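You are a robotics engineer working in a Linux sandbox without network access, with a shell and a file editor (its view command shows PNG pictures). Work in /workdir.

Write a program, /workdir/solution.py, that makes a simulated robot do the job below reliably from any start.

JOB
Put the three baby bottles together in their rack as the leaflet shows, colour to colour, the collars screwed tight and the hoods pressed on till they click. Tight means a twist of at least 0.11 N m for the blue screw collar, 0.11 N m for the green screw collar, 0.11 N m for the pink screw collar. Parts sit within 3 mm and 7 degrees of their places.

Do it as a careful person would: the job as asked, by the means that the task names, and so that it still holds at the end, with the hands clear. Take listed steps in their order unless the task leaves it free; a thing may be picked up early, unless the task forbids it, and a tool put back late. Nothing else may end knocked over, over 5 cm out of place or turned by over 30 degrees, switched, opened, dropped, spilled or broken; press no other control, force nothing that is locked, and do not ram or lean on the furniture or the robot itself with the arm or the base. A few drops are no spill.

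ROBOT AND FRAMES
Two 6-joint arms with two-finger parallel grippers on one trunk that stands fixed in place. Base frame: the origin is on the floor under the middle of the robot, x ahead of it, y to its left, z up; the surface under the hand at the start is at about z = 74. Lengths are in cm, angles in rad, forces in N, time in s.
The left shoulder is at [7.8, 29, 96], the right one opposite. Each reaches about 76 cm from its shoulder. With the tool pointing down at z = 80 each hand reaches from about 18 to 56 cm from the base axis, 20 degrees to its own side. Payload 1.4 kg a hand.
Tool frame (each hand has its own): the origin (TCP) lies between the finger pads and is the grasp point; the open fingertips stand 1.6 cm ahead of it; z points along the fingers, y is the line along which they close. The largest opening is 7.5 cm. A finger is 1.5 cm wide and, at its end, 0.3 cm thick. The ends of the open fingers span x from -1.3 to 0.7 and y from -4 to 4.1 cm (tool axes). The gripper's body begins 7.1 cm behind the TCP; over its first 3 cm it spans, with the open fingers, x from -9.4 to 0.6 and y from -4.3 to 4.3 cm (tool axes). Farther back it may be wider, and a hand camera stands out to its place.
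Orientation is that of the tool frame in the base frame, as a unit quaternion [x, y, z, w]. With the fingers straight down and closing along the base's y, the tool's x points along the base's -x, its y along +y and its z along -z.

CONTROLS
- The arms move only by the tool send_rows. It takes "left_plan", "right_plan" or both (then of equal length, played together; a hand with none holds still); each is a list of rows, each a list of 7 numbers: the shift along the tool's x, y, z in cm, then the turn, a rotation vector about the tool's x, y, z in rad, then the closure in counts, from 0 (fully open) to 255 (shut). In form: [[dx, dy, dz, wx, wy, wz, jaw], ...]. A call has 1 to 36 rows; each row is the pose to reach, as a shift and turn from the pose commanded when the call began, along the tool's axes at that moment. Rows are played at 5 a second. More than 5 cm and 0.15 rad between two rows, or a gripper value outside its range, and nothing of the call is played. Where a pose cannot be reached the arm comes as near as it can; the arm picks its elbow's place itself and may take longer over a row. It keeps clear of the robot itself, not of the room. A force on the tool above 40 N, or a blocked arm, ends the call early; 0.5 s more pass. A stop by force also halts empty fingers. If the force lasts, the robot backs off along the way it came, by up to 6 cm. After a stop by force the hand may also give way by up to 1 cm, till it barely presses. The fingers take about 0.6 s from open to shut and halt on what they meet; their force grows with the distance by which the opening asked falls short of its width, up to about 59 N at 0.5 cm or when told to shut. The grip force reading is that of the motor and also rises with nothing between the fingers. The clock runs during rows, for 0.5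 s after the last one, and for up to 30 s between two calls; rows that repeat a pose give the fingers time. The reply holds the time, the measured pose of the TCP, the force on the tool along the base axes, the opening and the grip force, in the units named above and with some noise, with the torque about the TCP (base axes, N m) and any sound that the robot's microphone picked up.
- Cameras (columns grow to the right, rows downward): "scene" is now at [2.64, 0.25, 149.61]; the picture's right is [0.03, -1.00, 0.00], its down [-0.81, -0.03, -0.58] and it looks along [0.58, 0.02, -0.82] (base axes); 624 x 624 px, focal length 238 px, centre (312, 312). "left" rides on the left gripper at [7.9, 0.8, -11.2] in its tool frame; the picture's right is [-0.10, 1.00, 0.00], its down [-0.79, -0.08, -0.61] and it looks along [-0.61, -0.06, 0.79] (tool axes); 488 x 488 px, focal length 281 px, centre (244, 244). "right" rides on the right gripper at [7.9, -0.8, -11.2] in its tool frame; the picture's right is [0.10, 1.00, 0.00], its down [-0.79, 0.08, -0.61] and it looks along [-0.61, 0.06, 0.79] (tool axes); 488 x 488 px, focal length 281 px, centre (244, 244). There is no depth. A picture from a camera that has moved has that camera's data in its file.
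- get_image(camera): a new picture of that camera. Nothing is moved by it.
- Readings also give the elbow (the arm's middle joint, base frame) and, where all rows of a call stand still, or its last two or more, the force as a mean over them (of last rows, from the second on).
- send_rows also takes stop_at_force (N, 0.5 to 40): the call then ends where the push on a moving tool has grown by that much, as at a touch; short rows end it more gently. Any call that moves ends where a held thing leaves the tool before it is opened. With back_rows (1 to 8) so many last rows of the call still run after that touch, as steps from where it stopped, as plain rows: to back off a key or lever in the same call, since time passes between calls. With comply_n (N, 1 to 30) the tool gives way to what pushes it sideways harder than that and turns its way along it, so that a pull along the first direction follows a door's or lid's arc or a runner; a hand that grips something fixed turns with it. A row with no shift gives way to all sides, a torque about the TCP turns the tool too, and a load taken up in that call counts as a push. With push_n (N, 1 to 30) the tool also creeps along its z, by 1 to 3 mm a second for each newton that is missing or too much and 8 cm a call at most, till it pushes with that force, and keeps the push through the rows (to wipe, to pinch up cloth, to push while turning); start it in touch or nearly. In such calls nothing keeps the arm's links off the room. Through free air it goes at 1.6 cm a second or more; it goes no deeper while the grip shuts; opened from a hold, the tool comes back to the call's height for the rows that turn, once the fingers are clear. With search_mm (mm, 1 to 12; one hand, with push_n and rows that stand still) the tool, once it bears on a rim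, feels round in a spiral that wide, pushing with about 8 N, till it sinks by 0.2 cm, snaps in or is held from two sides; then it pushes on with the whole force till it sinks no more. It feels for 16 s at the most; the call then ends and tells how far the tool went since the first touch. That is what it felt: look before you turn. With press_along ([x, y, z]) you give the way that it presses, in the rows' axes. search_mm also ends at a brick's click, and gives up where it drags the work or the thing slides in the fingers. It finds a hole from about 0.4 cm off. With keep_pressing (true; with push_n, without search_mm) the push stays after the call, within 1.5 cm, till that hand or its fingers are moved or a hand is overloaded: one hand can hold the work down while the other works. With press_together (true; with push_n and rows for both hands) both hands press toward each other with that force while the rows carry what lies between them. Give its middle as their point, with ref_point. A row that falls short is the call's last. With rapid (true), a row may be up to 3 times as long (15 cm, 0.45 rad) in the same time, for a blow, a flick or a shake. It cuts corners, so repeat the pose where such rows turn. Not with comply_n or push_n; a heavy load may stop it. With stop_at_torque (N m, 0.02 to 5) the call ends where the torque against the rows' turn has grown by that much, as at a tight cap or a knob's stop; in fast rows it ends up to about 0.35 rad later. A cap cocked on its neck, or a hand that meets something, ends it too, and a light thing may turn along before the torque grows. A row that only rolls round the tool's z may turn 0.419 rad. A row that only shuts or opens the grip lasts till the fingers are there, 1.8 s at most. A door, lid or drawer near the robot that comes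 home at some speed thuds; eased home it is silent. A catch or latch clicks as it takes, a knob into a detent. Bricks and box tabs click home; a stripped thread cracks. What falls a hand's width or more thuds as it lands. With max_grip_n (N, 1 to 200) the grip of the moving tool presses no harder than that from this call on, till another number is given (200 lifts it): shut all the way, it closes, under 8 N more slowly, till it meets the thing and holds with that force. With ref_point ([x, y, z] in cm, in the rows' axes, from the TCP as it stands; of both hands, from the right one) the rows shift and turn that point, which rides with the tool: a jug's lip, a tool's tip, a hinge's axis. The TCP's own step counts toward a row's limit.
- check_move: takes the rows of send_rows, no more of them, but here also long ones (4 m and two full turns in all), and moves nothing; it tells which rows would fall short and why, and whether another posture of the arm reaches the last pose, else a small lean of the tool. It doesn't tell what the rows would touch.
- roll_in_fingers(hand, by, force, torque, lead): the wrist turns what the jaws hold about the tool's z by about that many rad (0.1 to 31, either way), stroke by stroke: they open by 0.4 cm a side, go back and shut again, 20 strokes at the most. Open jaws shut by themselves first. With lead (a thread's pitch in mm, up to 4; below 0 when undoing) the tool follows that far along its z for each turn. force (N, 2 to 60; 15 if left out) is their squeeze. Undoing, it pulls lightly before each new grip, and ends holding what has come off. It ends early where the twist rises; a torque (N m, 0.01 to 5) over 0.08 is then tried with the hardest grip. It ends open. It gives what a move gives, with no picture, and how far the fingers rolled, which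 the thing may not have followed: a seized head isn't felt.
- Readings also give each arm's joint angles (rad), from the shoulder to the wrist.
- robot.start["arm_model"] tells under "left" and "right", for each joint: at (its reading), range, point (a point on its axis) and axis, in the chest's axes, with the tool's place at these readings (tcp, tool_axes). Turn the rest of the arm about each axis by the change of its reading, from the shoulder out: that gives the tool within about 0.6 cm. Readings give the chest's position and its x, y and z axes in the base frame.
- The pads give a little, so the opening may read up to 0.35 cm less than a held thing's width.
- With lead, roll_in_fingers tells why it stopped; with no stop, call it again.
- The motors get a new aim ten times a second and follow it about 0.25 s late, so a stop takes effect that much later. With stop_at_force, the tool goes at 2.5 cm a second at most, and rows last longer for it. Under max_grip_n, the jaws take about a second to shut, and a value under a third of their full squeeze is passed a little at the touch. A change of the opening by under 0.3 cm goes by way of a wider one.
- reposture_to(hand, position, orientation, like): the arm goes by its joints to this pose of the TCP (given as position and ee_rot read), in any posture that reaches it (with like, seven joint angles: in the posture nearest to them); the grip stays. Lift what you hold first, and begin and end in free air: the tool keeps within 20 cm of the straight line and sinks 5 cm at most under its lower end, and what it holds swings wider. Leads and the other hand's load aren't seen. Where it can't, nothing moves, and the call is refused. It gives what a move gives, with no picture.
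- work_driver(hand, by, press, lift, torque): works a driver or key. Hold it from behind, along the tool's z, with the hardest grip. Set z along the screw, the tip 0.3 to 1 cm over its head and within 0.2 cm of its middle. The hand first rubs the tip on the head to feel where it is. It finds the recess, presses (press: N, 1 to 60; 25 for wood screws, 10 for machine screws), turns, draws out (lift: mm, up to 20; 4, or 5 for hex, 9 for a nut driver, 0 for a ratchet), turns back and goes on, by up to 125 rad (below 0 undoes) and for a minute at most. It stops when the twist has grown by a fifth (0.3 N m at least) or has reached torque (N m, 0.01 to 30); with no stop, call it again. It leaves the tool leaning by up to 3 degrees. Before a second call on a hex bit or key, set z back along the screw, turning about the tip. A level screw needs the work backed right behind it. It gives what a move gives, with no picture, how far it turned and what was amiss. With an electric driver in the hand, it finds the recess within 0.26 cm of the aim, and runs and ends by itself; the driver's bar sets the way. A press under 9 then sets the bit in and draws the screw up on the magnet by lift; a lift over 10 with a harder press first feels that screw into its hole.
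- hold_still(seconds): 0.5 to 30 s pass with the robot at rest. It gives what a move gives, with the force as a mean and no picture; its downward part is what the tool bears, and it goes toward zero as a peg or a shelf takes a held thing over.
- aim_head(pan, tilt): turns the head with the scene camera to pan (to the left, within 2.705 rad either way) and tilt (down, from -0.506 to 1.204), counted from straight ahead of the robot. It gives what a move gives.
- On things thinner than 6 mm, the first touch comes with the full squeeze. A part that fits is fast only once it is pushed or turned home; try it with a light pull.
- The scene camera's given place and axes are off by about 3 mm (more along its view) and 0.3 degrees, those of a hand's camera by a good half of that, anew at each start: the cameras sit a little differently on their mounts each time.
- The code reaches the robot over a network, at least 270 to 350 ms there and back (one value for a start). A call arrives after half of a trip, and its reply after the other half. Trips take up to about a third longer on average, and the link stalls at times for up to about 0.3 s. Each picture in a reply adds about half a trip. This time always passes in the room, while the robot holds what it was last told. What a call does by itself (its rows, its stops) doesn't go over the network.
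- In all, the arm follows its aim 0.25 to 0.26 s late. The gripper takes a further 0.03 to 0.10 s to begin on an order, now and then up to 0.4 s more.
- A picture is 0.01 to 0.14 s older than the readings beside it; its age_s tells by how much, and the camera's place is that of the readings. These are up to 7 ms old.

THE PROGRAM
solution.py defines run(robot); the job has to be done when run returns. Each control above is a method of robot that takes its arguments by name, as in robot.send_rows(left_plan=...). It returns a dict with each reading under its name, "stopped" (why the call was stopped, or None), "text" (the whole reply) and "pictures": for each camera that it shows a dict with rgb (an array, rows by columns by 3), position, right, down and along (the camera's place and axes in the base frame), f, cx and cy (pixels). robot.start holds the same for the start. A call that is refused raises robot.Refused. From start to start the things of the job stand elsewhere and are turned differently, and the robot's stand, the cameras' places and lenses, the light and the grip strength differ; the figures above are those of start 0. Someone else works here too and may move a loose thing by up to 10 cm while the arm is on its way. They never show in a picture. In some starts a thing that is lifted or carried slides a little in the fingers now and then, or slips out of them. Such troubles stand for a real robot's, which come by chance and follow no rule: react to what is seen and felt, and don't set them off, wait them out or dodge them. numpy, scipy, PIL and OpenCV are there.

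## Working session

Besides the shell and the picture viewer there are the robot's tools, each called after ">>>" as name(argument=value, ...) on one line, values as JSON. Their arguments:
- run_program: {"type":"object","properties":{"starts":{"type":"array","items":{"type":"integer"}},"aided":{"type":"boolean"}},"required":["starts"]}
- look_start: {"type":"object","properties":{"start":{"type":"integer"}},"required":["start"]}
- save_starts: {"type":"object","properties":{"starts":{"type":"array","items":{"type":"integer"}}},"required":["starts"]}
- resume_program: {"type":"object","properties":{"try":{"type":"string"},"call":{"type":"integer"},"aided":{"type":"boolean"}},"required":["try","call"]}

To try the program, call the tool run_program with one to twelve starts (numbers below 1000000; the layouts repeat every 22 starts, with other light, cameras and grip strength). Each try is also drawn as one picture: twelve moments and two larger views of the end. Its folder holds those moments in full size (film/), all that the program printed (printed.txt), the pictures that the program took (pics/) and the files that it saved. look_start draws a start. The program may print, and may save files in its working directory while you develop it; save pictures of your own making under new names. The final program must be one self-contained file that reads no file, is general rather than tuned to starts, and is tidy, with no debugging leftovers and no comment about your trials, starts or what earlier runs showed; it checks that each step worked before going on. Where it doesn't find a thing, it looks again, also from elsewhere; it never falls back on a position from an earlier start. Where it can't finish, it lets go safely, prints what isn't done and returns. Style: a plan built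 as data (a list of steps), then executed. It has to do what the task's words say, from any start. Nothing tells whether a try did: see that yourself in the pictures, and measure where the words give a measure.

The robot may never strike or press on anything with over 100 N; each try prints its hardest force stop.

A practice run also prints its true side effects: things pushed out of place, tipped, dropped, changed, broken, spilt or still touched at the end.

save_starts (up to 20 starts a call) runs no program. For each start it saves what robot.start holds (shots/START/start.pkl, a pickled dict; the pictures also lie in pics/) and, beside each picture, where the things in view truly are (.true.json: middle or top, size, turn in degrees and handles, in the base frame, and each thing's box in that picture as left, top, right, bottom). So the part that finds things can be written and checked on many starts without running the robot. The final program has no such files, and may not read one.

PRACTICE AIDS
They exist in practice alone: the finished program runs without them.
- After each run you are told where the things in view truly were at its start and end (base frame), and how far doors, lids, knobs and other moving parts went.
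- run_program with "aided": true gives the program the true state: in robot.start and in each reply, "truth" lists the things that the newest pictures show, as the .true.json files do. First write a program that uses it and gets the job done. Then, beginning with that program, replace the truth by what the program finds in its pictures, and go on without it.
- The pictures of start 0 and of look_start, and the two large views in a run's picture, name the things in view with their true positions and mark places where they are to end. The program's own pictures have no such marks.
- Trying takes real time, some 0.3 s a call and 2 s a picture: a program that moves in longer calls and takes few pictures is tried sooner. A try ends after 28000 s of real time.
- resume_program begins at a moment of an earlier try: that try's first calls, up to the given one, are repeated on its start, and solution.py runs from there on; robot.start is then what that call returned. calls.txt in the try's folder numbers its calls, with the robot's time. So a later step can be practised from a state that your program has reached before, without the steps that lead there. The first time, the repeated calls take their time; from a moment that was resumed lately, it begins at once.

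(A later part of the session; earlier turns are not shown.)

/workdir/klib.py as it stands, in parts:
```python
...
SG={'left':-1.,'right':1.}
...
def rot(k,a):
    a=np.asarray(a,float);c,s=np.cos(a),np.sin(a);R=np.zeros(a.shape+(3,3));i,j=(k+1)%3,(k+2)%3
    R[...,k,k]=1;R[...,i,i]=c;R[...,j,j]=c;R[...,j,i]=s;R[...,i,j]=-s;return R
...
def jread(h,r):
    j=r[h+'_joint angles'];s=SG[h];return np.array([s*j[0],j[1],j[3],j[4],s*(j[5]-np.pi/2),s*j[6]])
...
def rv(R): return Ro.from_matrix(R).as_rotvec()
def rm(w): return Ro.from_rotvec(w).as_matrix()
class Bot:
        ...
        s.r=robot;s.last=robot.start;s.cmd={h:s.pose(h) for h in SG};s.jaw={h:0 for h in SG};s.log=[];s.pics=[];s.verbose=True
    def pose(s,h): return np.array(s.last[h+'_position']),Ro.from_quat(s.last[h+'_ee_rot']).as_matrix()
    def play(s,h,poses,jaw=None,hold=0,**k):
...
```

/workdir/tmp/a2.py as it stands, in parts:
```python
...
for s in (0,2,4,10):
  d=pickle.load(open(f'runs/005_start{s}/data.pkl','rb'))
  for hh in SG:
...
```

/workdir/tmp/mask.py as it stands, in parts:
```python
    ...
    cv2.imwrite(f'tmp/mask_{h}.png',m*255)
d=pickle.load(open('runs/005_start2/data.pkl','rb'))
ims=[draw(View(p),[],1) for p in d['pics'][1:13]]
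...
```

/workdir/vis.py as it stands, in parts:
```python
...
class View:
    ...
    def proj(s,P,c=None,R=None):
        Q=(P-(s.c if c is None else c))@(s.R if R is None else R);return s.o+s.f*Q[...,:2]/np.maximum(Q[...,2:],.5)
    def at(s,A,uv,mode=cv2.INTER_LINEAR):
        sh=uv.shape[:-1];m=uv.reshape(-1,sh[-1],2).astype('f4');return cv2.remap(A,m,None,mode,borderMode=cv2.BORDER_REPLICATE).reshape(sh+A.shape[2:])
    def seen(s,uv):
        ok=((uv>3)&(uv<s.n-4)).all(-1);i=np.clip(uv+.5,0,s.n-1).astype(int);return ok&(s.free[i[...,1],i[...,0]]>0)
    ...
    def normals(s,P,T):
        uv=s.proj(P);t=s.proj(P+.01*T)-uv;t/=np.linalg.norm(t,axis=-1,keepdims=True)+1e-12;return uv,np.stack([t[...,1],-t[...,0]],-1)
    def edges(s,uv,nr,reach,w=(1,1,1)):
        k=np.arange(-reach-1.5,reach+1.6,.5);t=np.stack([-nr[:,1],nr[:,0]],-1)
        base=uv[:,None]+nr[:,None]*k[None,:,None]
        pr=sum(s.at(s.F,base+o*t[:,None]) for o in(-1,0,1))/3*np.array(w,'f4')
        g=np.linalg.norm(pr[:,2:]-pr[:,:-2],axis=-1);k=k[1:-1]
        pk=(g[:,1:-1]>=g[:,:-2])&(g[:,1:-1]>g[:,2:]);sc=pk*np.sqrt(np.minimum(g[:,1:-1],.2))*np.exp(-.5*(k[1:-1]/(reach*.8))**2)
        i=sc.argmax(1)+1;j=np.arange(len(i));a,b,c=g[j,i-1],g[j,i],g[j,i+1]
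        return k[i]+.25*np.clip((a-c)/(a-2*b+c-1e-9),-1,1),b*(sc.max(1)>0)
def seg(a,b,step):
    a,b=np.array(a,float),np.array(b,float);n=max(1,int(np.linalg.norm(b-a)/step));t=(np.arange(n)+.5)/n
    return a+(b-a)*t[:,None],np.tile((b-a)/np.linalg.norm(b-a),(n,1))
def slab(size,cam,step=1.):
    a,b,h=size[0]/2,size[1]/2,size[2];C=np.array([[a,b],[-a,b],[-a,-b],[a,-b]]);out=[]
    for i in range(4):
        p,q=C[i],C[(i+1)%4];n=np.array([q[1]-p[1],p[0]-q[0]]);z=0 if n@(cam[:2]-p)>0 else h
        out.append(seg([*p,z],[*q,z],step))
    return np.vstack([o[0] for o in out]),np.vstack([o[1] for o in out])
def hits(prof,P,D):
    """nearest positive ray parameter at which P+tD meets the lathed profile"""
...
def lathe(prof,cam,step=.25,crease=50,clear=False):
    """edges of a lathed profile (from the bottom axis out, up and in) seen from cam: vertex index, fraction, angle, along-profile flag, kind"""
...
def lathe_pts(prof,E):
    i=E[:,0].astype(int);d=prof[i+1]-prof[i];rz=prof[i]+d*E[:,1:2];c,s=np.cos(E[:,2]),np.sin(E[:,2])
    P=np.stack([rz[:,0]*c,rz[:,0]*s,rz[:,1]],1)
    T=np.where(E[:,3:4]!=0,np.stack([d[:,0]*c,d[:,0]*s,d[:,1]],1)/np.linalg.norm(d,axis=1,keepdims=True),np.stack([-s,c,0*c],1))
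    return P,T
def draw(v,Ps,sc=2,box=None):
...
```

View /workdir/tmp/a.png

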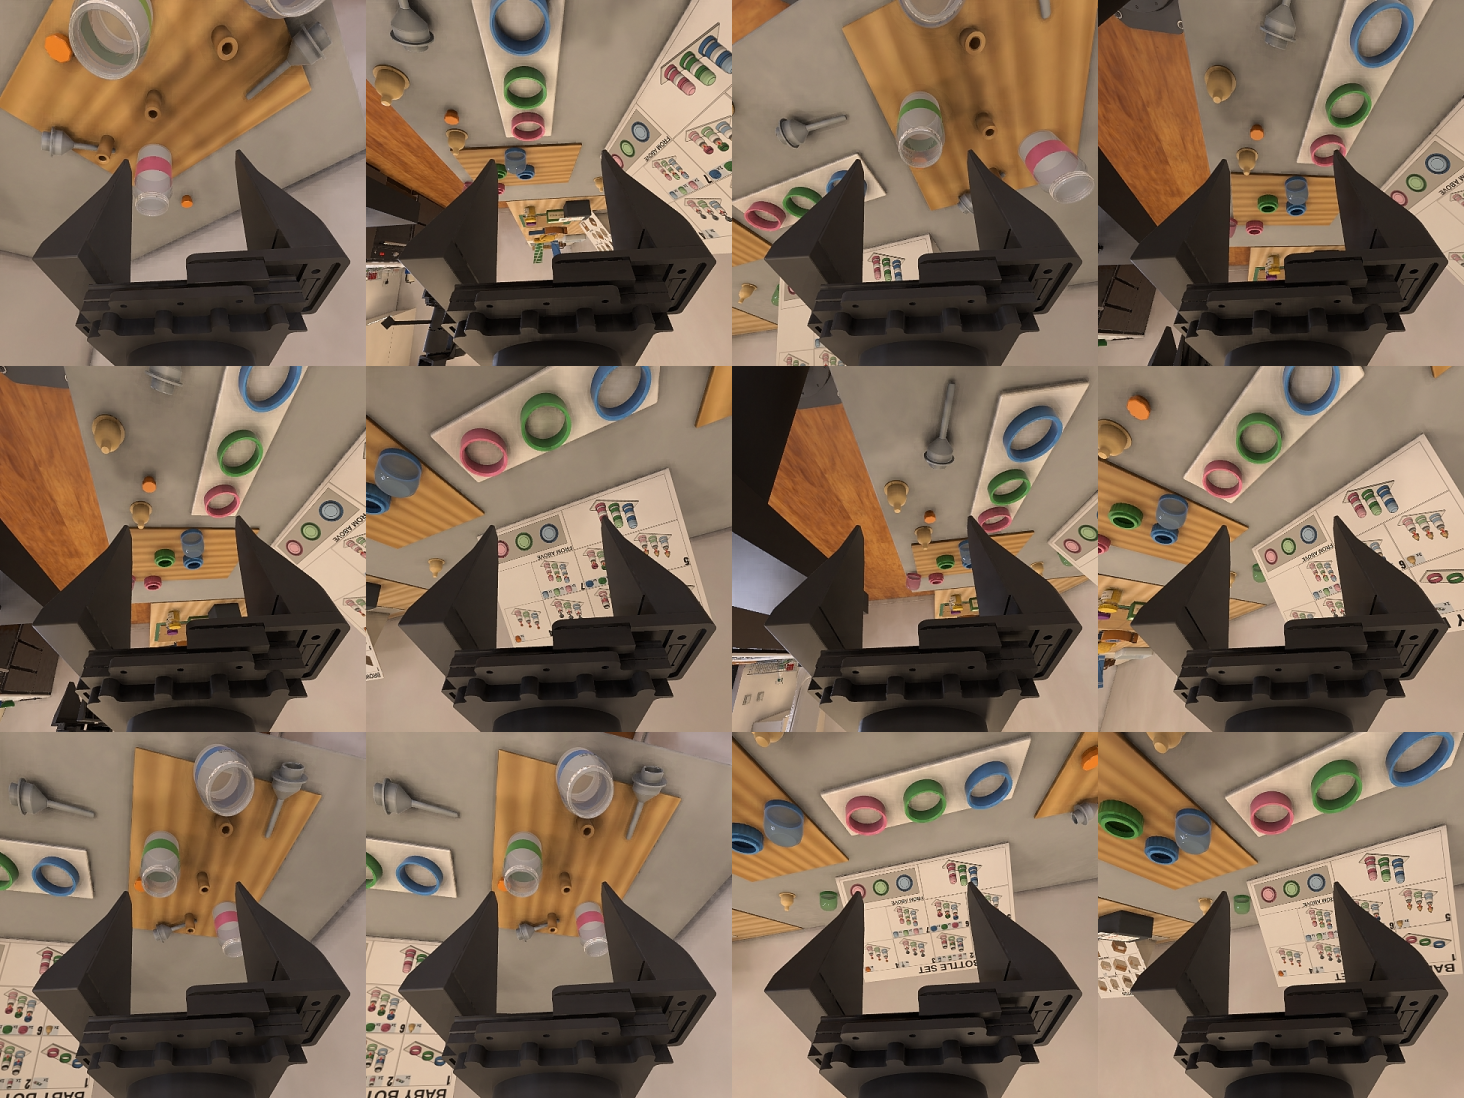

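```bash
cd /workdir; cat > ba.py <<'E'
import sys,pickle,json,os
from klib import *
from vis import *
SH=dict(
collar=[[0,0],[2.5,0],[2.5,1.7],[2.15,1.8],[2.15,2.6],[1.55,2.6],[1.55,1.8],[0,1.79]],
hood=[[0,0],[2.5,0],[2.45,1.5],[2.35,3.2],[2.05,4.1],[1.3,4.65],[0,4.8]],
teat=[[0,0],[2.05,0],[2.05,.25],[1.6,.25],[1.6,1.2],[1.4,2.1],[.9,2.8],[.5,3.3],[.5,3.7],[.55,4.2],[.35,4.6],[0,4.7]],
insert=[[0,0],[.95,0],[.95,1.0],[1.15,1.0],[1.15,1.8],[0,1.8]],
tube=[[0,0],[.45,0],[.45,5.3],[1.6,6.9],[1.65,7.8],[2.05,7.8],[2.05,8.0],[1.3,8.0],[1.3,9.0],[1.0,9.0],[1.0,8.1],[0,8.09]],
bottle=[[0,0],[2.5,0],[2.52,7.3],[2.1,8.3],[2.1,9.8],[1.8,9.8],[1.8,8.3],[0,8.29]],
ring=[[0,.5],[3.15,.5],[3.15,2.8],[2.7,2.8],[2.7,.5],[0,.501]])
if os.path.exists('shapes.json'): SH.update(json.load(open('shapes.json')))
SH={k:np.array(v,float) for k,v in SH.items()}
HT=dict(collar=2.6,hood=4.8,teat=4.7,insert=1.8,tube=9.,bottle=9.8)
def kind(n): return 'hood' if 'hood' in n else n.split()[-1]
MASK={h:1-cv2.dilate(cv2.imread(f'/workdir/tmp/mask_{h}.png',0)//255,np.ones((11,11))) for h in SG}
class Body:
    def __init__(s,k,p,R,sig): s.k=k;s.p=np.array(p,float);s.R=R;s.sig=np.array(sig,float);s.p0=s.p.copy();s.R0=R.copy()
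def body_edges(b,v,step):
    cam=(v.c-b.p)@b.R
    if b.k in SH:
        E=lathe(SH[b.k],cam,step*np.linalg.norm(cam)/v.f)
        if b.k in('collar','bottle'):E=E[E[:,0]<6]
        if b.k=='tube':E=E[E[:,0]<10]
        P,T=lathe_pts(SH[b.k],E)
    else: E=None;P,T=slab(SL[b.k],cam,max(.4,step*1.5*np.linalg.norm(cam)/v.f)) if b.k!='edge' else seg([0,-60,0],[0,60,0],1.)
    return b.p+P@b.R.T,T@b.R.T,E
SL={'board':[30,24.5,.8],'plate':[9.5,28,.5]}
def visible(v,P,bodies,me):
    ok=v.seen(v.proj(P))
    for b in bodies:
        if b is not me and b.k in SH and ok.any():
            cam=(v.c-b.p)@b.R;Q=(P-b.p)@b.R;D=cam-Q;D/=np.linalg.norm(D,axis=1,keepdims=True)
            m=np.array([0,0,HT.get(b.k,2)/2])-Q;t=(m*D).sum(1);near=ok&(t>-3)&(np.linalg.norm(m-t[:,None]*D,axis=1)<6)
            if near.any(): ok[near]=np.isinf(hits(SH[b.k],Q[near],D[near]))
    return ok
def tensor(v,sig):
    gx,gy=[cv2.Sobel(v.F,-1,a,1-a)/8 for a in(1,0)];J=np.dstack([(gx*gx).sum(2),(gx*gy).sum(2),(gy*gy).sum(2)]);J/=(J[...,:1]+J[...,2:]+.03**2)
    return cv2.GaussianBlur(J*v.free[...,None],(0,0),sig)
def oscore(v,J,uv,n):
    j=v.at(J,uv);return (((n[...,0]**2-n[...,1]**2)*(j[...,0]-j[...,2])+4*n[...,0]*n[...,1]*j[...,1])*((uv>0)&(uv<v.n)).all(-1)).sum(-1)
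def coarse(v,bodies,piv,span,st):
    PT=[body_edges(b,v,12) for b in bodies];P=np.vstack([x[0] for x in PT]);T=np.vstack([x[1] for x in PT])
    uv,n=v.normals(P,T);ok=((uv>-20)&(uv<v.n+20)).all(1);P,n=P[ok],n[ok];J=tensor(v,st*3)
    g=np.arange(-span,span+.01,st);W=np.radians(np.stack(np.meshgrid(g,g,g),-1).reshape(-1,3));Rw=rm(W)
    c=piv+Rw@(v.c-piv);R=Rw@v.R;sc=np.concatenate([oscore(v,J,v.proj(P,c[i:i+500,None],R[i:i+500]),n) for i in range(0,len(W),500)]);i=sc.argmax();v.c,v.R=c[i],R[i]
def adjust(scenes,reach,cams=True,poses=True,shapes=()):
    idx={};N=0
    for k in shapes: idx[k]=N;N+=SH[k].size
    for views,bodies in scenes:
        for o in views+bodies: idx[id(o)]=N;N+=6
    H=np.zeros((N,N));g=np.zeros(N);res={}
    for views,bodies in scenes:
        for v in views:
            v.np=0
            for b in bodies:
                if b.k in SH and not((abs(v.proj(b.p)-v.o)<v.n*.6).all()):continue
                P,T,E=body_edges(b,v,4);ok=visible(v,P,bodies,b)
                if ok.sum()<4:continue
                P,T=P[ok],T[ok];uv,n=v.normals(P,T);e,s=v.edges(uv,n,reach,(1,1,1) if b.k!='board' else(.3,1,1))
                w=(s>.02)/(1+(e/(.25*reach))**2)**2/.6**2*(.3 if b.k=='bottle' else 1);res.setdefault(b.k,[]).append(abs(e));v.np+=(w>1).sum()
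                G=np.stack([((v.proj(P+1e-3*a)-uv)*n).sum(1)*1e3 for a in np.eye(3)],1)
                J=[-G,-np.cross(P-v.c,G),G,np.cross(P-b.p,G)];ix=[idx[id(v)]+np.arange(6),idx[id(b)]+np.arange(6)]
                if b.k in shapes:
                    E=E[ok];Gl=G@b.R;gr=np.stack([Gl[:,0]*np.cos(E[:,2])+Gl[:,1]*np.sin(E[:,2]),Gl[:,2]],1);S=np.zeros((len(E),)+SH[b.k].shape);i=E[:,0].astype(int);j=np.arange(len(E))
                    S[j,i]+=gr*(1-E[:,1:2]);S[j,i+1]+=gr*E[:,1:2];J.append(S.reshape(len(E),-1));ix.append(idx[b.k]+np.arange(SH[b.k].size))
                J=np.hstack(J);ix=np.concatenate(ix);H[np.ix_(ix,ix)]+=J.T@(J*w[:,None]);g[ix]+=J.T@(w*e)
        for v in views:
            i=idx[id(v)]+np.arange(6);p=1/np.array([.15]*3+[.003]*3 if v.cam=='scene' else [3.]*3+[.2]*3)**2;H[i,i]+=p+(0 if cams else 1e12);g[i]+=p*np.r_[v.c0-v.c,rv(v.R0@v.R.T)]
        for b in bodies:
            i=idx[id(b)]+np.arange(6);p=1/b.sig**2;H[i,i]+=p+(0 if poses else 1e12);g[i]+=p*np.r_[b.p0-b.p,rv(b.R0@b.R.T)]
    for k in shapes:
        i=idx[k]+np.arange(SH[k].size);p=np.full(SH[k].shape,1/.03**2);p[SH[k][:,0]==0]=1e10;p[1,1]=1e10*(k!='ring')+1e3;H[i,i]+=p.ravel()
    x=np.linalg.solve(H,g)
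    for views,bodies in scenes:
        for v in views:d=x[idx[id(v)]:][:6];v.c=v.c+d[:3];v.R=rm(d[3:])@v.R
        for b in bodies:d=x[idx[id(b)]:][:6];b.p=b.p+d[:3];b.R=rm(d[3:])@b.R
    for k in shapes: SH[k]+=x[idx[k]:][:SH[k].size].reshape(-1,2)
    return {k:round(float(np.median(np.concatenate(r))),2) for k,r in res.items()}
def tbody(t):
    k=kind(t['name']);y,ti=np.radians([t['yaw'],t['tilt']]);R=rot(2,y)@rot(0,ti) if ti else np.eye(3)
    return Body(k,np.array(t['centre'])-R[:,2]*HT[k]/2,R,[.05]*3+[1e-4]*3 if not ti else [.1]*3+[.05]*3)
def load(run):
    d=pickle.load(open(run+'/data.pkl','rb'));views=[];th={}
    for p in d['pics']:
        v=View(p);v.cam=p['cam'];v.read=p['read'];v.tag=p['tag'];views.append(v)
        if v.cam!='scene':v.free=MASK[v.cam]
        for t in p['truth'] or []: th[t['name'],tuple(np.round(np.array(t['centre'])/2))]=t
    return d,views,list(th.values())
def furniture(v):
    from scipy.ndimage import label
    ys=np.arange(-75,60,.2);xs=np.arange(15,75,.2);Y,X=np.meshgrid(ys,xs);J=tensor(v,1.)
    def parts(x,y):
        return [Body('plate',[x,y,74],np.eye(3),[3,3,1e-4,1e-4,1e-4,.1])]+[Body('ring',[x,y+k*9.3,74],np.eye(3),[3,3,1e-4,1e-4,1e-4,1e-4]) for k in(-1,0,1)]+[Body('board',[x-2.8,y+30.5,74],np.eye(3),[3,3,1e-4,1e-4,1e-4,.1]),Body('board',[x-2.8,y-30.5,74],np.eye(3),[3,3,1e-4,1e-4,1e-4,.1])]
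    def best(bs,span):
        PT=[body_edges(b,v,2) for b in bs];P=np.vstack([x[0] for x in PT]);n=v.normals(P,np.vstack([x[1] for x in PT]))[1];g=np.arange(-span,span,.25);S=np.stack(np.meshgrid(g,g,[0]),-1).reshape(-1,1,3)
        s=S[np.concatenate([oscore(v,J,v.proj(P+S[i:i+500]),n) for i in range(0,len(S),500)]).argmax(),0]
        for b in bs:b.p=b.p+s;b.p0=b.p.copy()
    B=parts(47,-2);best(B[:4],16);B=parts(*B[0].p[:2]);best(B[4:5],3);best(B[5:],3);return B
def show(v,bodies,sc=2,box=None):
    Ps=[]
    for b in bodies:
        P=body_edges(b,v,4)[0];Ps.append(P[visible(v,P,bodies,b)])
    return draw(v,[P for P in Ps if len(P)],sc,box)
if __name__=='__main__':
    scenes=[]
    for s in (0,2,4,10):
        d,views,th=load(f'runs/005_start{s}');B=furniture(views[0])+[tbody(t) for t in th if kind(t['name']) in HT]
        for r in(3,2,2):adjust([(views[:1],B)],r)
        for v in views[1:]:
            piv=np.array(v.read[v.cam+'_position']);coarse(v,B,piv,7,1.);coarse(v,B,piv,1.5,.5)
        scenes.append((views,B))
    for r in(8,8,5,5,3):print(adjust(scenes,r,poses=False))
    for r in(4,3,3,3):print(adjust(scenes,r))
    pickle.dump(scenes,open('tmp/scenes.pkl','wb'))
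    for views,B in scenes[:2]:
        print([(b.k,b.p,round(np.degrees(rv(b.R)[2]),1)) for b in B[:6]])
        for v in views[1:]:
            h=v.cam;p=np.array(v.read[h+'_position']);Rt=Ro.from_quat(v.read[h+'_ee_rot']).as_matrix();dR=v.R@v.R0.T
            print(h[0],v.np,'q',jread(h,v.read),'dp',v.c+dR@(p-v.c0)-p,'w_tool',np.degrees(Rt.T@rv(dR)))
    views,B=scenes[1];cv2.imwrite('tmp/a.png',np.vstack([np.hstack([show(views[i],B,1) for i in k]) for k in((1,2,3),(8,9,20))]))
E
time python3 ba.py
```

```text
{'plate': 1.07, 'ring': 1.46, 'board': 1.26, 'bottle': 1.35, 'tube': 1.38, 'insert': 1.06, 'teat': 1.12, 'collar': 1.11, 'hood': 0.86}
{'plate': 0.91, 'ring': 1.38, 'board': 0.91, 'bottle': 1.17, 'tube': 1.25, 'insert': 0.93, 'teat': 1.03, 'collar': 0.94, 'hood': 0.69}
{'plate': 0.74, 'ring': 1.2, 'board': 0.71, 'bottle': 0.93, 'tube': 0.97, 'insert': 0.83, 'teat': 0.81, 'collar': 0.76, 'hood': 0.62}
{'plate': 0.67, 'ring': 1.18, 'board': 0.64, 'bottle': 0.93, 'tube': 0.95, 'insert': 0.82, 'teat': 0.78, 'collar': 0.73, 'hood': 0.6}
{'plate': 0.61, 'ring': 1.07, 'board': 0.56, 'bottle': 0.78, 'tube': 0.78, 'insert': 0.77, 'teat': 0.65, 'collar': 0.66, 'hood': 0.57}
{'plate': 0.62, 'ring': 1.11, 'board': 0.54, 'bottle': 0.86, 'tube': 0.86, 'insert': 0.8, 'teat': 0.69, 'collar': 0.68, 'hood': 0.56}
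{'plate': 0.51, 'ring': 1.04, 'board': 0.42, 'bottle': 0.74, 'tube': 0.71, 'insert': 0.73, 'teat': 0.6, 'collar': 0.62, 'hood': 0.51}
{'plate': 0.48, 'ring': 1.03, 'board': 0.38, 'bottle': 0.73, 'tube': 0.68, 'insert': 0.69, 'teat': 0.59, 'collar': 0.61, 'hood': 0.48}
{'plate': 0.45, 'ring': 1.02, 'board': 0.36, 'bottle': 0.72, 'tube': 0.65, 'insert': 0.7, 'teat': 0.57, 'collar': 0.59, 'hood': 0.47}
[('plate', array([51.26, -2.23, 74.  ]), np.float64(-0.1)), ('ring', array([ 51.25, -11.49,  74.  ]), np.float64(0.0)), ('ring', array([51.26, -2.14, 74.  ]), np.float64(-0.0)), ('ring', array([51.21,  7.21, 74.  ]), np.float64(0.0)), ('board', array([46.67, 27.48, 74.  ]), np.float64(1.3)), ('board', array([ 48.23, -32.81,  74.  ]), np.float64(0.1))]
l 257 q [ 0.01  0.45  1.56  1.   -0.18 -0.92] dp [-0.28  0.14 -0.31] w_tool [-3.99  2.98  1.08]
l 300 q [-0.33  0.78  0.9   1.13  0.5   1.  ] dp [-0.05  0.29 -0.2 ] w_tool [ 3.07  4.81 -1.73]
l 325 q [-0.18  0.47  1.5   1.09  0.02  0.08] dp [-0.14  0.4  -0.27] w_tool [0.37 5.05 0.42]
l 283 q [-0.68  0.46  1.42  0.98  0.16  0.59] dp [ 0.15  0.44 -0.39] w_tool [ 2.66  6.26 -0.93]
l 314 q [-0.68  0.46  1.36  0.98  0.16  0.6 ] dp [ 0.11  0.59 -0.71] w_tool [ 2.41  5.61 -0.41]
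l 239 q [-0.75  0.81  0.81  1.1  -0.26 -0.41] dp [-0.05  0.87 -0.51] w_tool [-5.53  5.24  1.5 ]
l 282 q [-0.42  0.13  1.91  0.85  0.41  1.06] dp [-0.06  0.74  0.03] w_tool [ 4.98  3.5  -2.44]
l 262 q [-0.6   0.7   0.95  1.08 -0.    0.08] dp [ 0.19  0.42 -0.25] w_tool [-1.84  7.45  0.34]
l 309 q [-0.14  0.25  1.65  1.13 -0.07 -0.45] dp [-0.03  0.29 -0.22] w_tool [-2.57  4.85  0.92]
l 332 q [-0.14  0.25  1.64  1.12 -0.07 -0.46] dp [-0.08  0.16 -0.29] w_tool [-2.81  4.3   0.8 ]
l 225 q [-0.93  0.46  1.36  0.84 -0.49 -0.74] dp [-0.11  1.12 -0.24] w_tool [-5.19  4.15  3.28]
l 243 q [-0.89  0.53  1.34  0.7  -0.32 -0.52] dp [-0.17  0.73 -0.23] w_tool [-5.2   5.83  2.13]
l 295 q [-0.3   0.41  1.42  1.24 -0.11 -0.91] dp [ 0.14  0.91 -0.35] w_tool [-4.48  2.94  1.  ]
l 281 q [-0.34  0.89  0.67  1.29  0.44  1.13] dp [ 0.    0.31 -0.13] w_tool [ 4.94  4.45 -2.32]
l 304 q [-0.34  0.95  0.57  1.28  0.45  1.14] dp [-0.3   0.44 -0.35] w_tool [ 4.8   5.08 -2.1 ]
l 181 q [0.03 0.46 1.46 0.74 0.35 0.45] dp [0.96 0.05 0.52] w_tool [ 0.17 -0.95  0.42]
l 212 q [-0.46  0.03  2.05  0.63 -0.24 -0.48] dp [ 0.05  0.83 -0.5 ] w_tool [-3.55  5.36  1.76]
r 188 q [0.29 0.65 1.05 1.06 0.13 0.21] dp [-0.18 -0.05  0.2 ] w_tool [-0.25 -3.48 -0.8 ]
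r 240 q [0.66 0.82 0.91 0.9  0.09 0.15] dp [0.01 0.26 0.26] w_tool [ 0.15 -2.64 -1.04]
r 230 q [0.13 0.44 1.41 0.95 0.11 0.23] dp [ 0.08 -0.07  0.31] w_tool [-0.06 -3.01 -0.83]
r 328 q [0.76 0.57 1.32 1.01 0.09 0.39] dp [-0.26  0.38 -0.08] w_tool [-0.18 -3.19 -0.94]
r 319 q [0.75 0.59 1.27 1.05 0.09 0.39] dp [-0.28  0.44 -0.06] w_tool [-0.28 -3.08 -1.04]
r 193 q [ 0.09  0.7   0.94  1.09 -0.24 -0.37] dp [ 0.36 -0.03  0.24] w_tool [ 1.66 -1.92 -1.28]
r 291 q [ 0.4   0.85  0.91  1.2  -0.02 -0.12] dp [ 0.13  0.3  -0.01] w_tool [ 1.05 -2.64 -1.24]
r 266 q [ 0.15  0.35  1.68  0.79 -0.2  -0.64] dp [0.12 0.14 0.33] w_tool [ 2.25 -1.86 -1.73]
r 309 q [ 0.56  0.4   1.6   0.89 -0.22 -0.57] dp [-0.12  0.29  0.01] w_tool [ 2.55 -2.12 -1.72]
r 316 q [ 0.56  0.44  1.54  0.94 -0.21 -0.57] dp [-0.23  0.38 -0.07] w_tool [ 2.58 -2.22 -2.04]
r 277 q [0.24 0.5  1.35 0.99 0.1  0.51] dp [-0.08  0.13  0.23] w_tool [-0.92 -3.07 -1.12]
r 323 q [ 0.01 -0.02  1.96  0.74  0.15  0.28] dp [-0.05  0.01  0.44] w_tool [-0.31 -3.18 -0.71]
r 263 q [ 0.46  0.12  2.17  0.08  0.03 -0.04] dp [-0.42 -0.11  0.39] w_tool [ 1.22 -4.   -1.33]
r 81 q [ 0.46  0.84  0.74  0.92 -0.13 -0.14] dp [ 0.37 -0.11  0.29] w_tool [ 0.67 -2.28 -1.14]
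r 65 q [ 0.46  0.91  0.61  0.98 -0.14 -0.15] dp [ 0.35 -0.01  0.24] w_tool [ 0.56 -2.24 -1.23]
r 320 q [0.21 0.36 1.78 0.75 0.02 0.08] dp [0.09 0.18 0.17] w_tool [ 0.57 -2.97 -1.31]
r 310 q [0.78 0.26 1.8  0.53 0.14 0.24] dp [-0.23  0.28  0.27] w_tool [ 0.11 -2.75 -0.93]
[('plate', array([51.39, -2.24, 74.  ]), np.float64(0.0)), ('ring', array([ 51.39, -11.48,  74.  ]), np.float64(-0.0)), ('ring', array([51.43, -2.2 , 74.  ]), np.float64(-0.0)), ('ring', array([51.46,  7.12, 74.  ]), np.float64(0.0)), ('board', array([48.21, 30.52, 74.  ]), np.float64(-2.0)), ('board', array([ 48.42, -32.85,  74.  ]), np.float64(0.1))]
l 241 q [ 0.02  0.46  1.55  1.   -0.18 -0.92] dp [-0.33  0.06  0.  ] w_tool [-1.36  1.22  2.32]
l 383 q [-0.34  0.77  0.92  1.12  0.49  1.  ] dp [0.44 0.4  0.01] w_tool [0.84 1.91 1.67]
l 244 q [-0.18  0.48  1.5   1.09  0.02  0.08] dp [-0.12  0.18 -0.08] w_tool [0.03 1.66 2.61]
l 423 q [-0.68  0.46  1.4   1.    0.16  0.59] dp [ 0.3   0.72 -0.26] w_tool [0.34 2.45 2.05]
l 417 q [-0.68  0.46  1.35  0.99  0.16  0.61] dp [ 0.18  0.5  -0.25] w_tool [0.42 2.26 2.38]
l 263 q [-0.74  0.8   0.84  1.08 -0.26 -0.41] dp [ 0.16  0.56 -0.19] w_tool [-1.75  1.82  3.33]
l 406 q [-0.43  0.13  1.91  0.85  0.4   1.05] dp [ 0.06  0.34 -0.24] w_tool [1.01 1.68 1.84]
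l 405 q [-0.59  0.73  0.89  1.1   0.    0.08] dp [ 0.28  0.51 -0.01] w_tool [-0.55  2.64  2.75]
l 297 q [-0.15  0.27  1.62  1.13 -0.07 -0.46] dp [-0.29  0.14 -0.07] w_tool [-0.71  1.48  2.56]
l 284 q [-0.14  0.26  1.63  1.14 -0.07 -0.46] dp [-0.32  0.09  0.  ] w_tool [-0.79  1.4   2.44]
l 293 q [-0.93  0.46  1.38  0.83 -0.49 -0.74] dp [-0.04  0.46 -0.52] w_tool [-1.63  1.22  3.68]
l 299 q [-0.89  0.54  1.33  0.7  -0.32 -0.52] dp [-0.13  0.38 -0.52] w_tool [-2.03  1.49  3.69]
l 284 q [-0.3   0.39  1.44  1.24 -0.11 -0.9 ] dp [-0.21  0.22 -0.08] w_tool [-1.57  0.66  2.45]
l 466 q [-0.34  0.89  0.68  1.28  0.44  1.13] dp [0.47 0.48 0.02] w_tool [1.26 1.83 1.63]
l 459 q [-0.34  0.98  0.51  1.36  0.44  1.14] dp [ 0.39  0.44 -0.03] w_tool [1.32 1.83 1.72]
l 307 q [0.02 0.46 1.46 0.74 0.34 0.44] dp [ 0.2   0.01 -0.5 ] w_tool [1.   2.03 1.61]
l 282 q [-0.44  0.02  2.06  0.63 -0.23 -0.47] dp [-0.11  0.52 -0.33] w_tool [-1.19  1.62  2.95]
r 205 q [0.29 0.67 1.   1.09 0.13 0.21] dp [ 0.34 -0.03  0.46] w_tool [-0.83  0.4  -2.84]
r 203 q [0.66 0.81 0.92 0.91 0.1  0.16] dp [-0.33  0.01  0.02] w_tool [-0.26 -1.33 -2.98]
r 239 q [0.13 0.44 1.4  0.96 0.11 0.23] dp [-0.3   0.07  0.07] w_tool [-0.25 -1.49 -2.54]
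r 308 q [0.76 0.56 1.33 1.01 0.1  0.39] dp [-0.32  0.07 -0.03] w_tool [-0.9  -0.99 -2.61]
r 318 q [0.75 0.59 1.28 1.04 0.1  0.39] dp [-0.34  0.07 -0.04] w_tool [-0.9  -0.93 -2.66]
r 219 q [ 0.08  0.69  0.96  1.08 -0.24 -0.38] dp [ 0.34 -0.43  0.33] w_tool [-0.16 -0.47 -2.48]
r 266 q [ 0.41  0.85  0.91  1.2  -0.01 -0.11] dp [0.05 0.   0.07] w_tool [-0.86 -0.33 -3.05]
r 321 q [ 0.14  0.35  1.68  0.79 -0.21 -0.65] dp [-0.25 -0.19  0.21] w_tool [ 0.8  -1.25 -2.89]
r 273 q [ 0.57  0.41  1.58  0.92 -0.22 -0.57] dp [-0.15  0.02  0.25] w_tool [ 0.47 -1.03 -3.08]
r 296 q [ 0.56  0.45  1.53  0.94 -0.22 -0.56] dp [-0.25  0.08  0.16] w_tool [ 0.55 -1.06 -3.04]
r 281 q [0.24 0.49 1.36 0.99 0.11 0.51] dp [-0.42  0.2   0.1 ] w_tool [-0.93 -1.41 -2.84]
r 294 q [-0.   -0.02  1.96  0.74  0.15  0.27] dp [-0.34  0.22  0.28] w_tool [-0.59 -1.15 -2.86]
r 187 q [ 0.45  0.12  2.17  0.08  0.03 -0.04] dp [-0.24 -0.16  0.4 ] w_tool [ 0.18 -0.95 -2.73]
r 85 q [ 0.47  0.85  0.72  0.93 -0.14 -0.14] dp [ 0.11 -0.56  0.59] w_tool [-0.05 -0.42 -2.41]
r 101 q [ 0.47  0.93  0.58  0.99 -0.14 -0.15] dp [ 0.22 -0.47  0.34] w_tool [-0.61 -0.79 -3.02]
r 371 q [0.21 0.36 1.76 0.76 0.03 0.09] dp [-0.27  0.    0.08] w_tool [-0.72 -1.15 -3.03]
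r 243 q [0.78 0.26 1.79 0.52 0.14 0.25] dp [-0.35 -0.04  0.  ] w_tool [-0.76 -0.86 -2.85]
real	0m54.034s
user	0m52.649s
sys	0m2.690s
```

View /workdir/tmp/a.png

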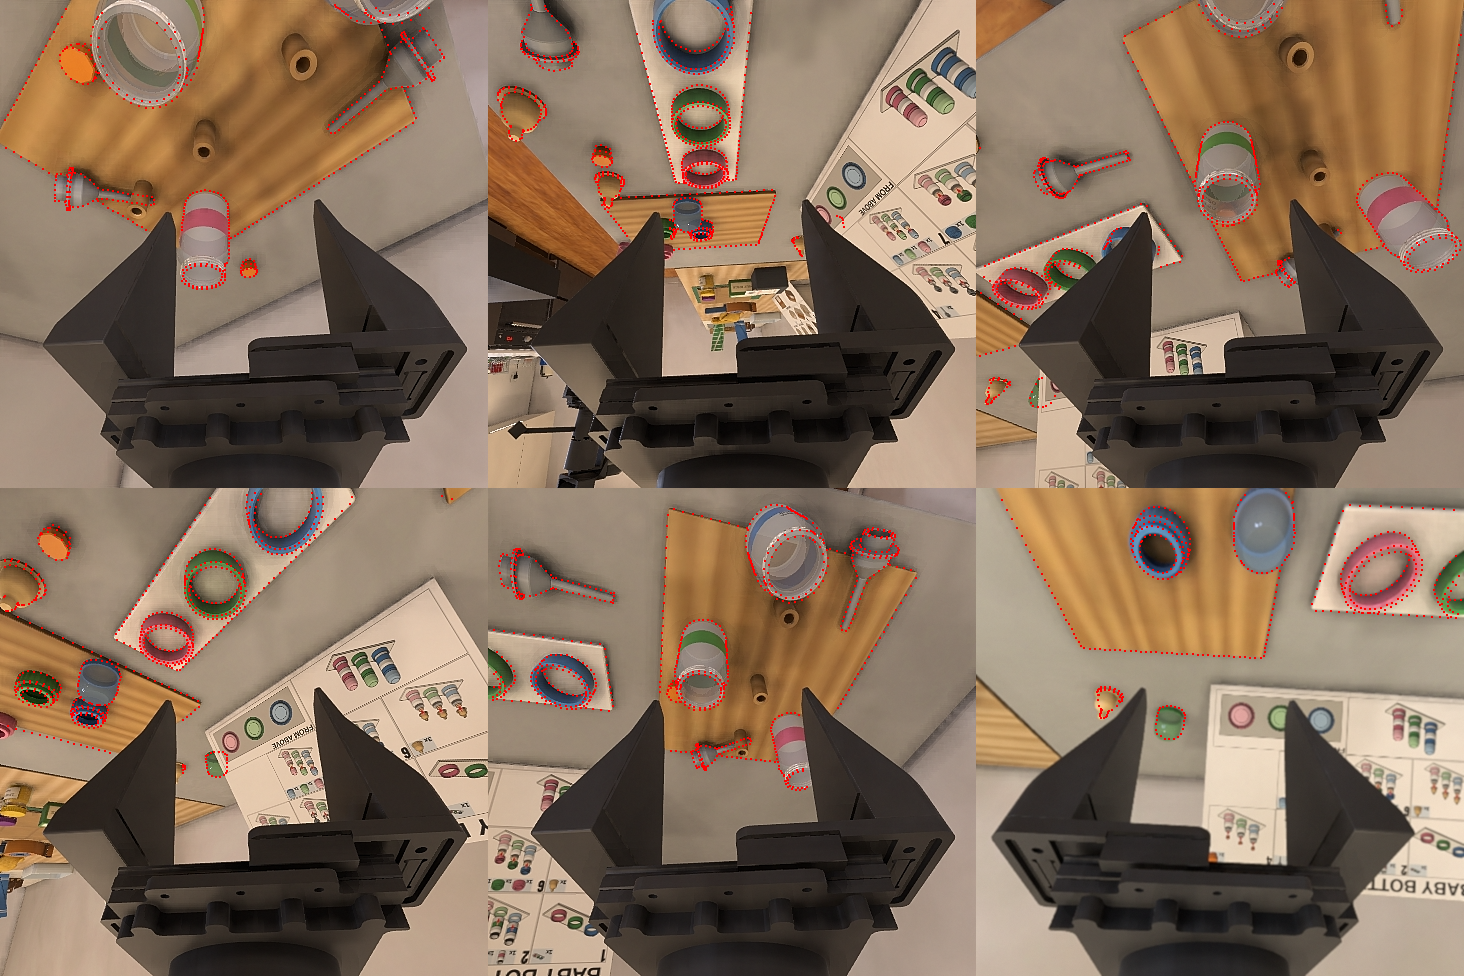

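```bash
cd /workdir; cat > tmp/b2.py <<'E'
import sys; sys.path.insert(0,'/workdir')
from ba import *
scenes=pickle.load(open('tmp/scenes.pkl','rb'))
for r in(4,4,4,3,3,3,3,2,2,2):x=adjust(scenes,r,shapes=list(SH))
print(x)
for k in SH:print(k,np.round(SH[k],2).tolist())
pickle.dump(scenes,open('tmp/scenes2.pkl','wb'));json.dump({k:v.tolist() for k,v in SH.items()},open('shapes.json','w'))
# close-ups of each kind
rows=[]
for k in SH:
    c=[]
    for views,B in scenes:
        for v in views[1:]:
            for b in B:
                if b.k==k:
                    m=b.p+b.R[:,2]*HT.get(k,3)/2;uv=v.proj(m);d=(m-v.c)@v.R[:,2];r=int(v.f/max(d,1)*max(HT.get(k,5)*.62,2. if k=='insert' else 3.6))
                    if d>5 and v.seen(uv+np.array([[0,0],[r,r],[-r,r],[r,-r],[-r,-r]])*.8).all() and (uv>r).all() and (uv<488-r).all():c.append((r*(1.2-abs((m-v.c)@b.R[:,2])/np.linalg.norm(m-v.c)),r,v,B,uv.astype(int)))
    c.sort(key=lambda x:-x[0]);t=[]
    for _,r,v,B,uv in c[0:6:2]:
        box=(uv[0]-r,uv[1]-r,uv[0]+r,uv[1]+r);t+=[cv2.resize(f,(250,250)) for f in(draw(v,[],250/2/r,box),show(v,B,250/2/r,box))]
    rows.append(np.hstack(t))
cv2.imwrite('tmp/a.png',np.vstack(rows))
E
time python3 tmp/b2.py
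```

```text
{'plate': 0.23, 'ring': 0.45, 'board': 0.28, 'bottle': 0.52, 'tube': 0.43, 'insert': 0.39, 'teat': 0.35, 'collar': 0.39, 'hood': 0.3}
collar [[0.0, 0.0], [2.49, 0.0], [2.55, 1.8], [2.13, 1.89], [2.15, 2.45], [1.58, 2.58], [1.49, 1.8], [0.0, 1.79]]
hood [[0.0, 0.0], [2.44, 0.0], [2.5, 1.38], [2.41, 3.12], [2.16, 4.15], [1.56, 4.74], [0.0, 4.8]]
teat [[0.0, 0.0], [2.03, -0.0], [2.05, 0.28], [1.57, 0.29], [1.58, 1.35], [1.56, 2.2], [0.97, 2.86], [0.56, 3.42], [0.56, 3.69], [0.56, 4.29], [0.47, 4.59], [0.0, 4.72]]
insert [[0.0, 0.0], [0.83, 0.0], [0.93, 1.0], [1.08, 0.78], [1.13, 1.57], [0.0, 1.8]]
tube [[0.0, 0.0], [0.39, 0.0], [0.42, 5.33], [1.66, 6.77], [1.69, 7.78], [2.01, 7.78], [1.98, 7.98], [1.22, 7.94], [1.25, 8.9], [0.93, 8.92], [0.98, 8.1], [0.0, 8.09]]
bottle [[0.0, 0.0], [2.51, 0.0], [2.58, 7.35], [2.11, 8.25], [2.08, 9.61], [1.81, 9.74], [1.8, 8.3], [0.0, 8.29]]
ring [[0.0, 0.5], [3.07, 0.66], [3.09, 2.64], [2.79, 2.87], [2.65, 0.74], [0.0, 0.5]]
real	0m38.668s
user	0m37.171s
sys	0m1.623s
```

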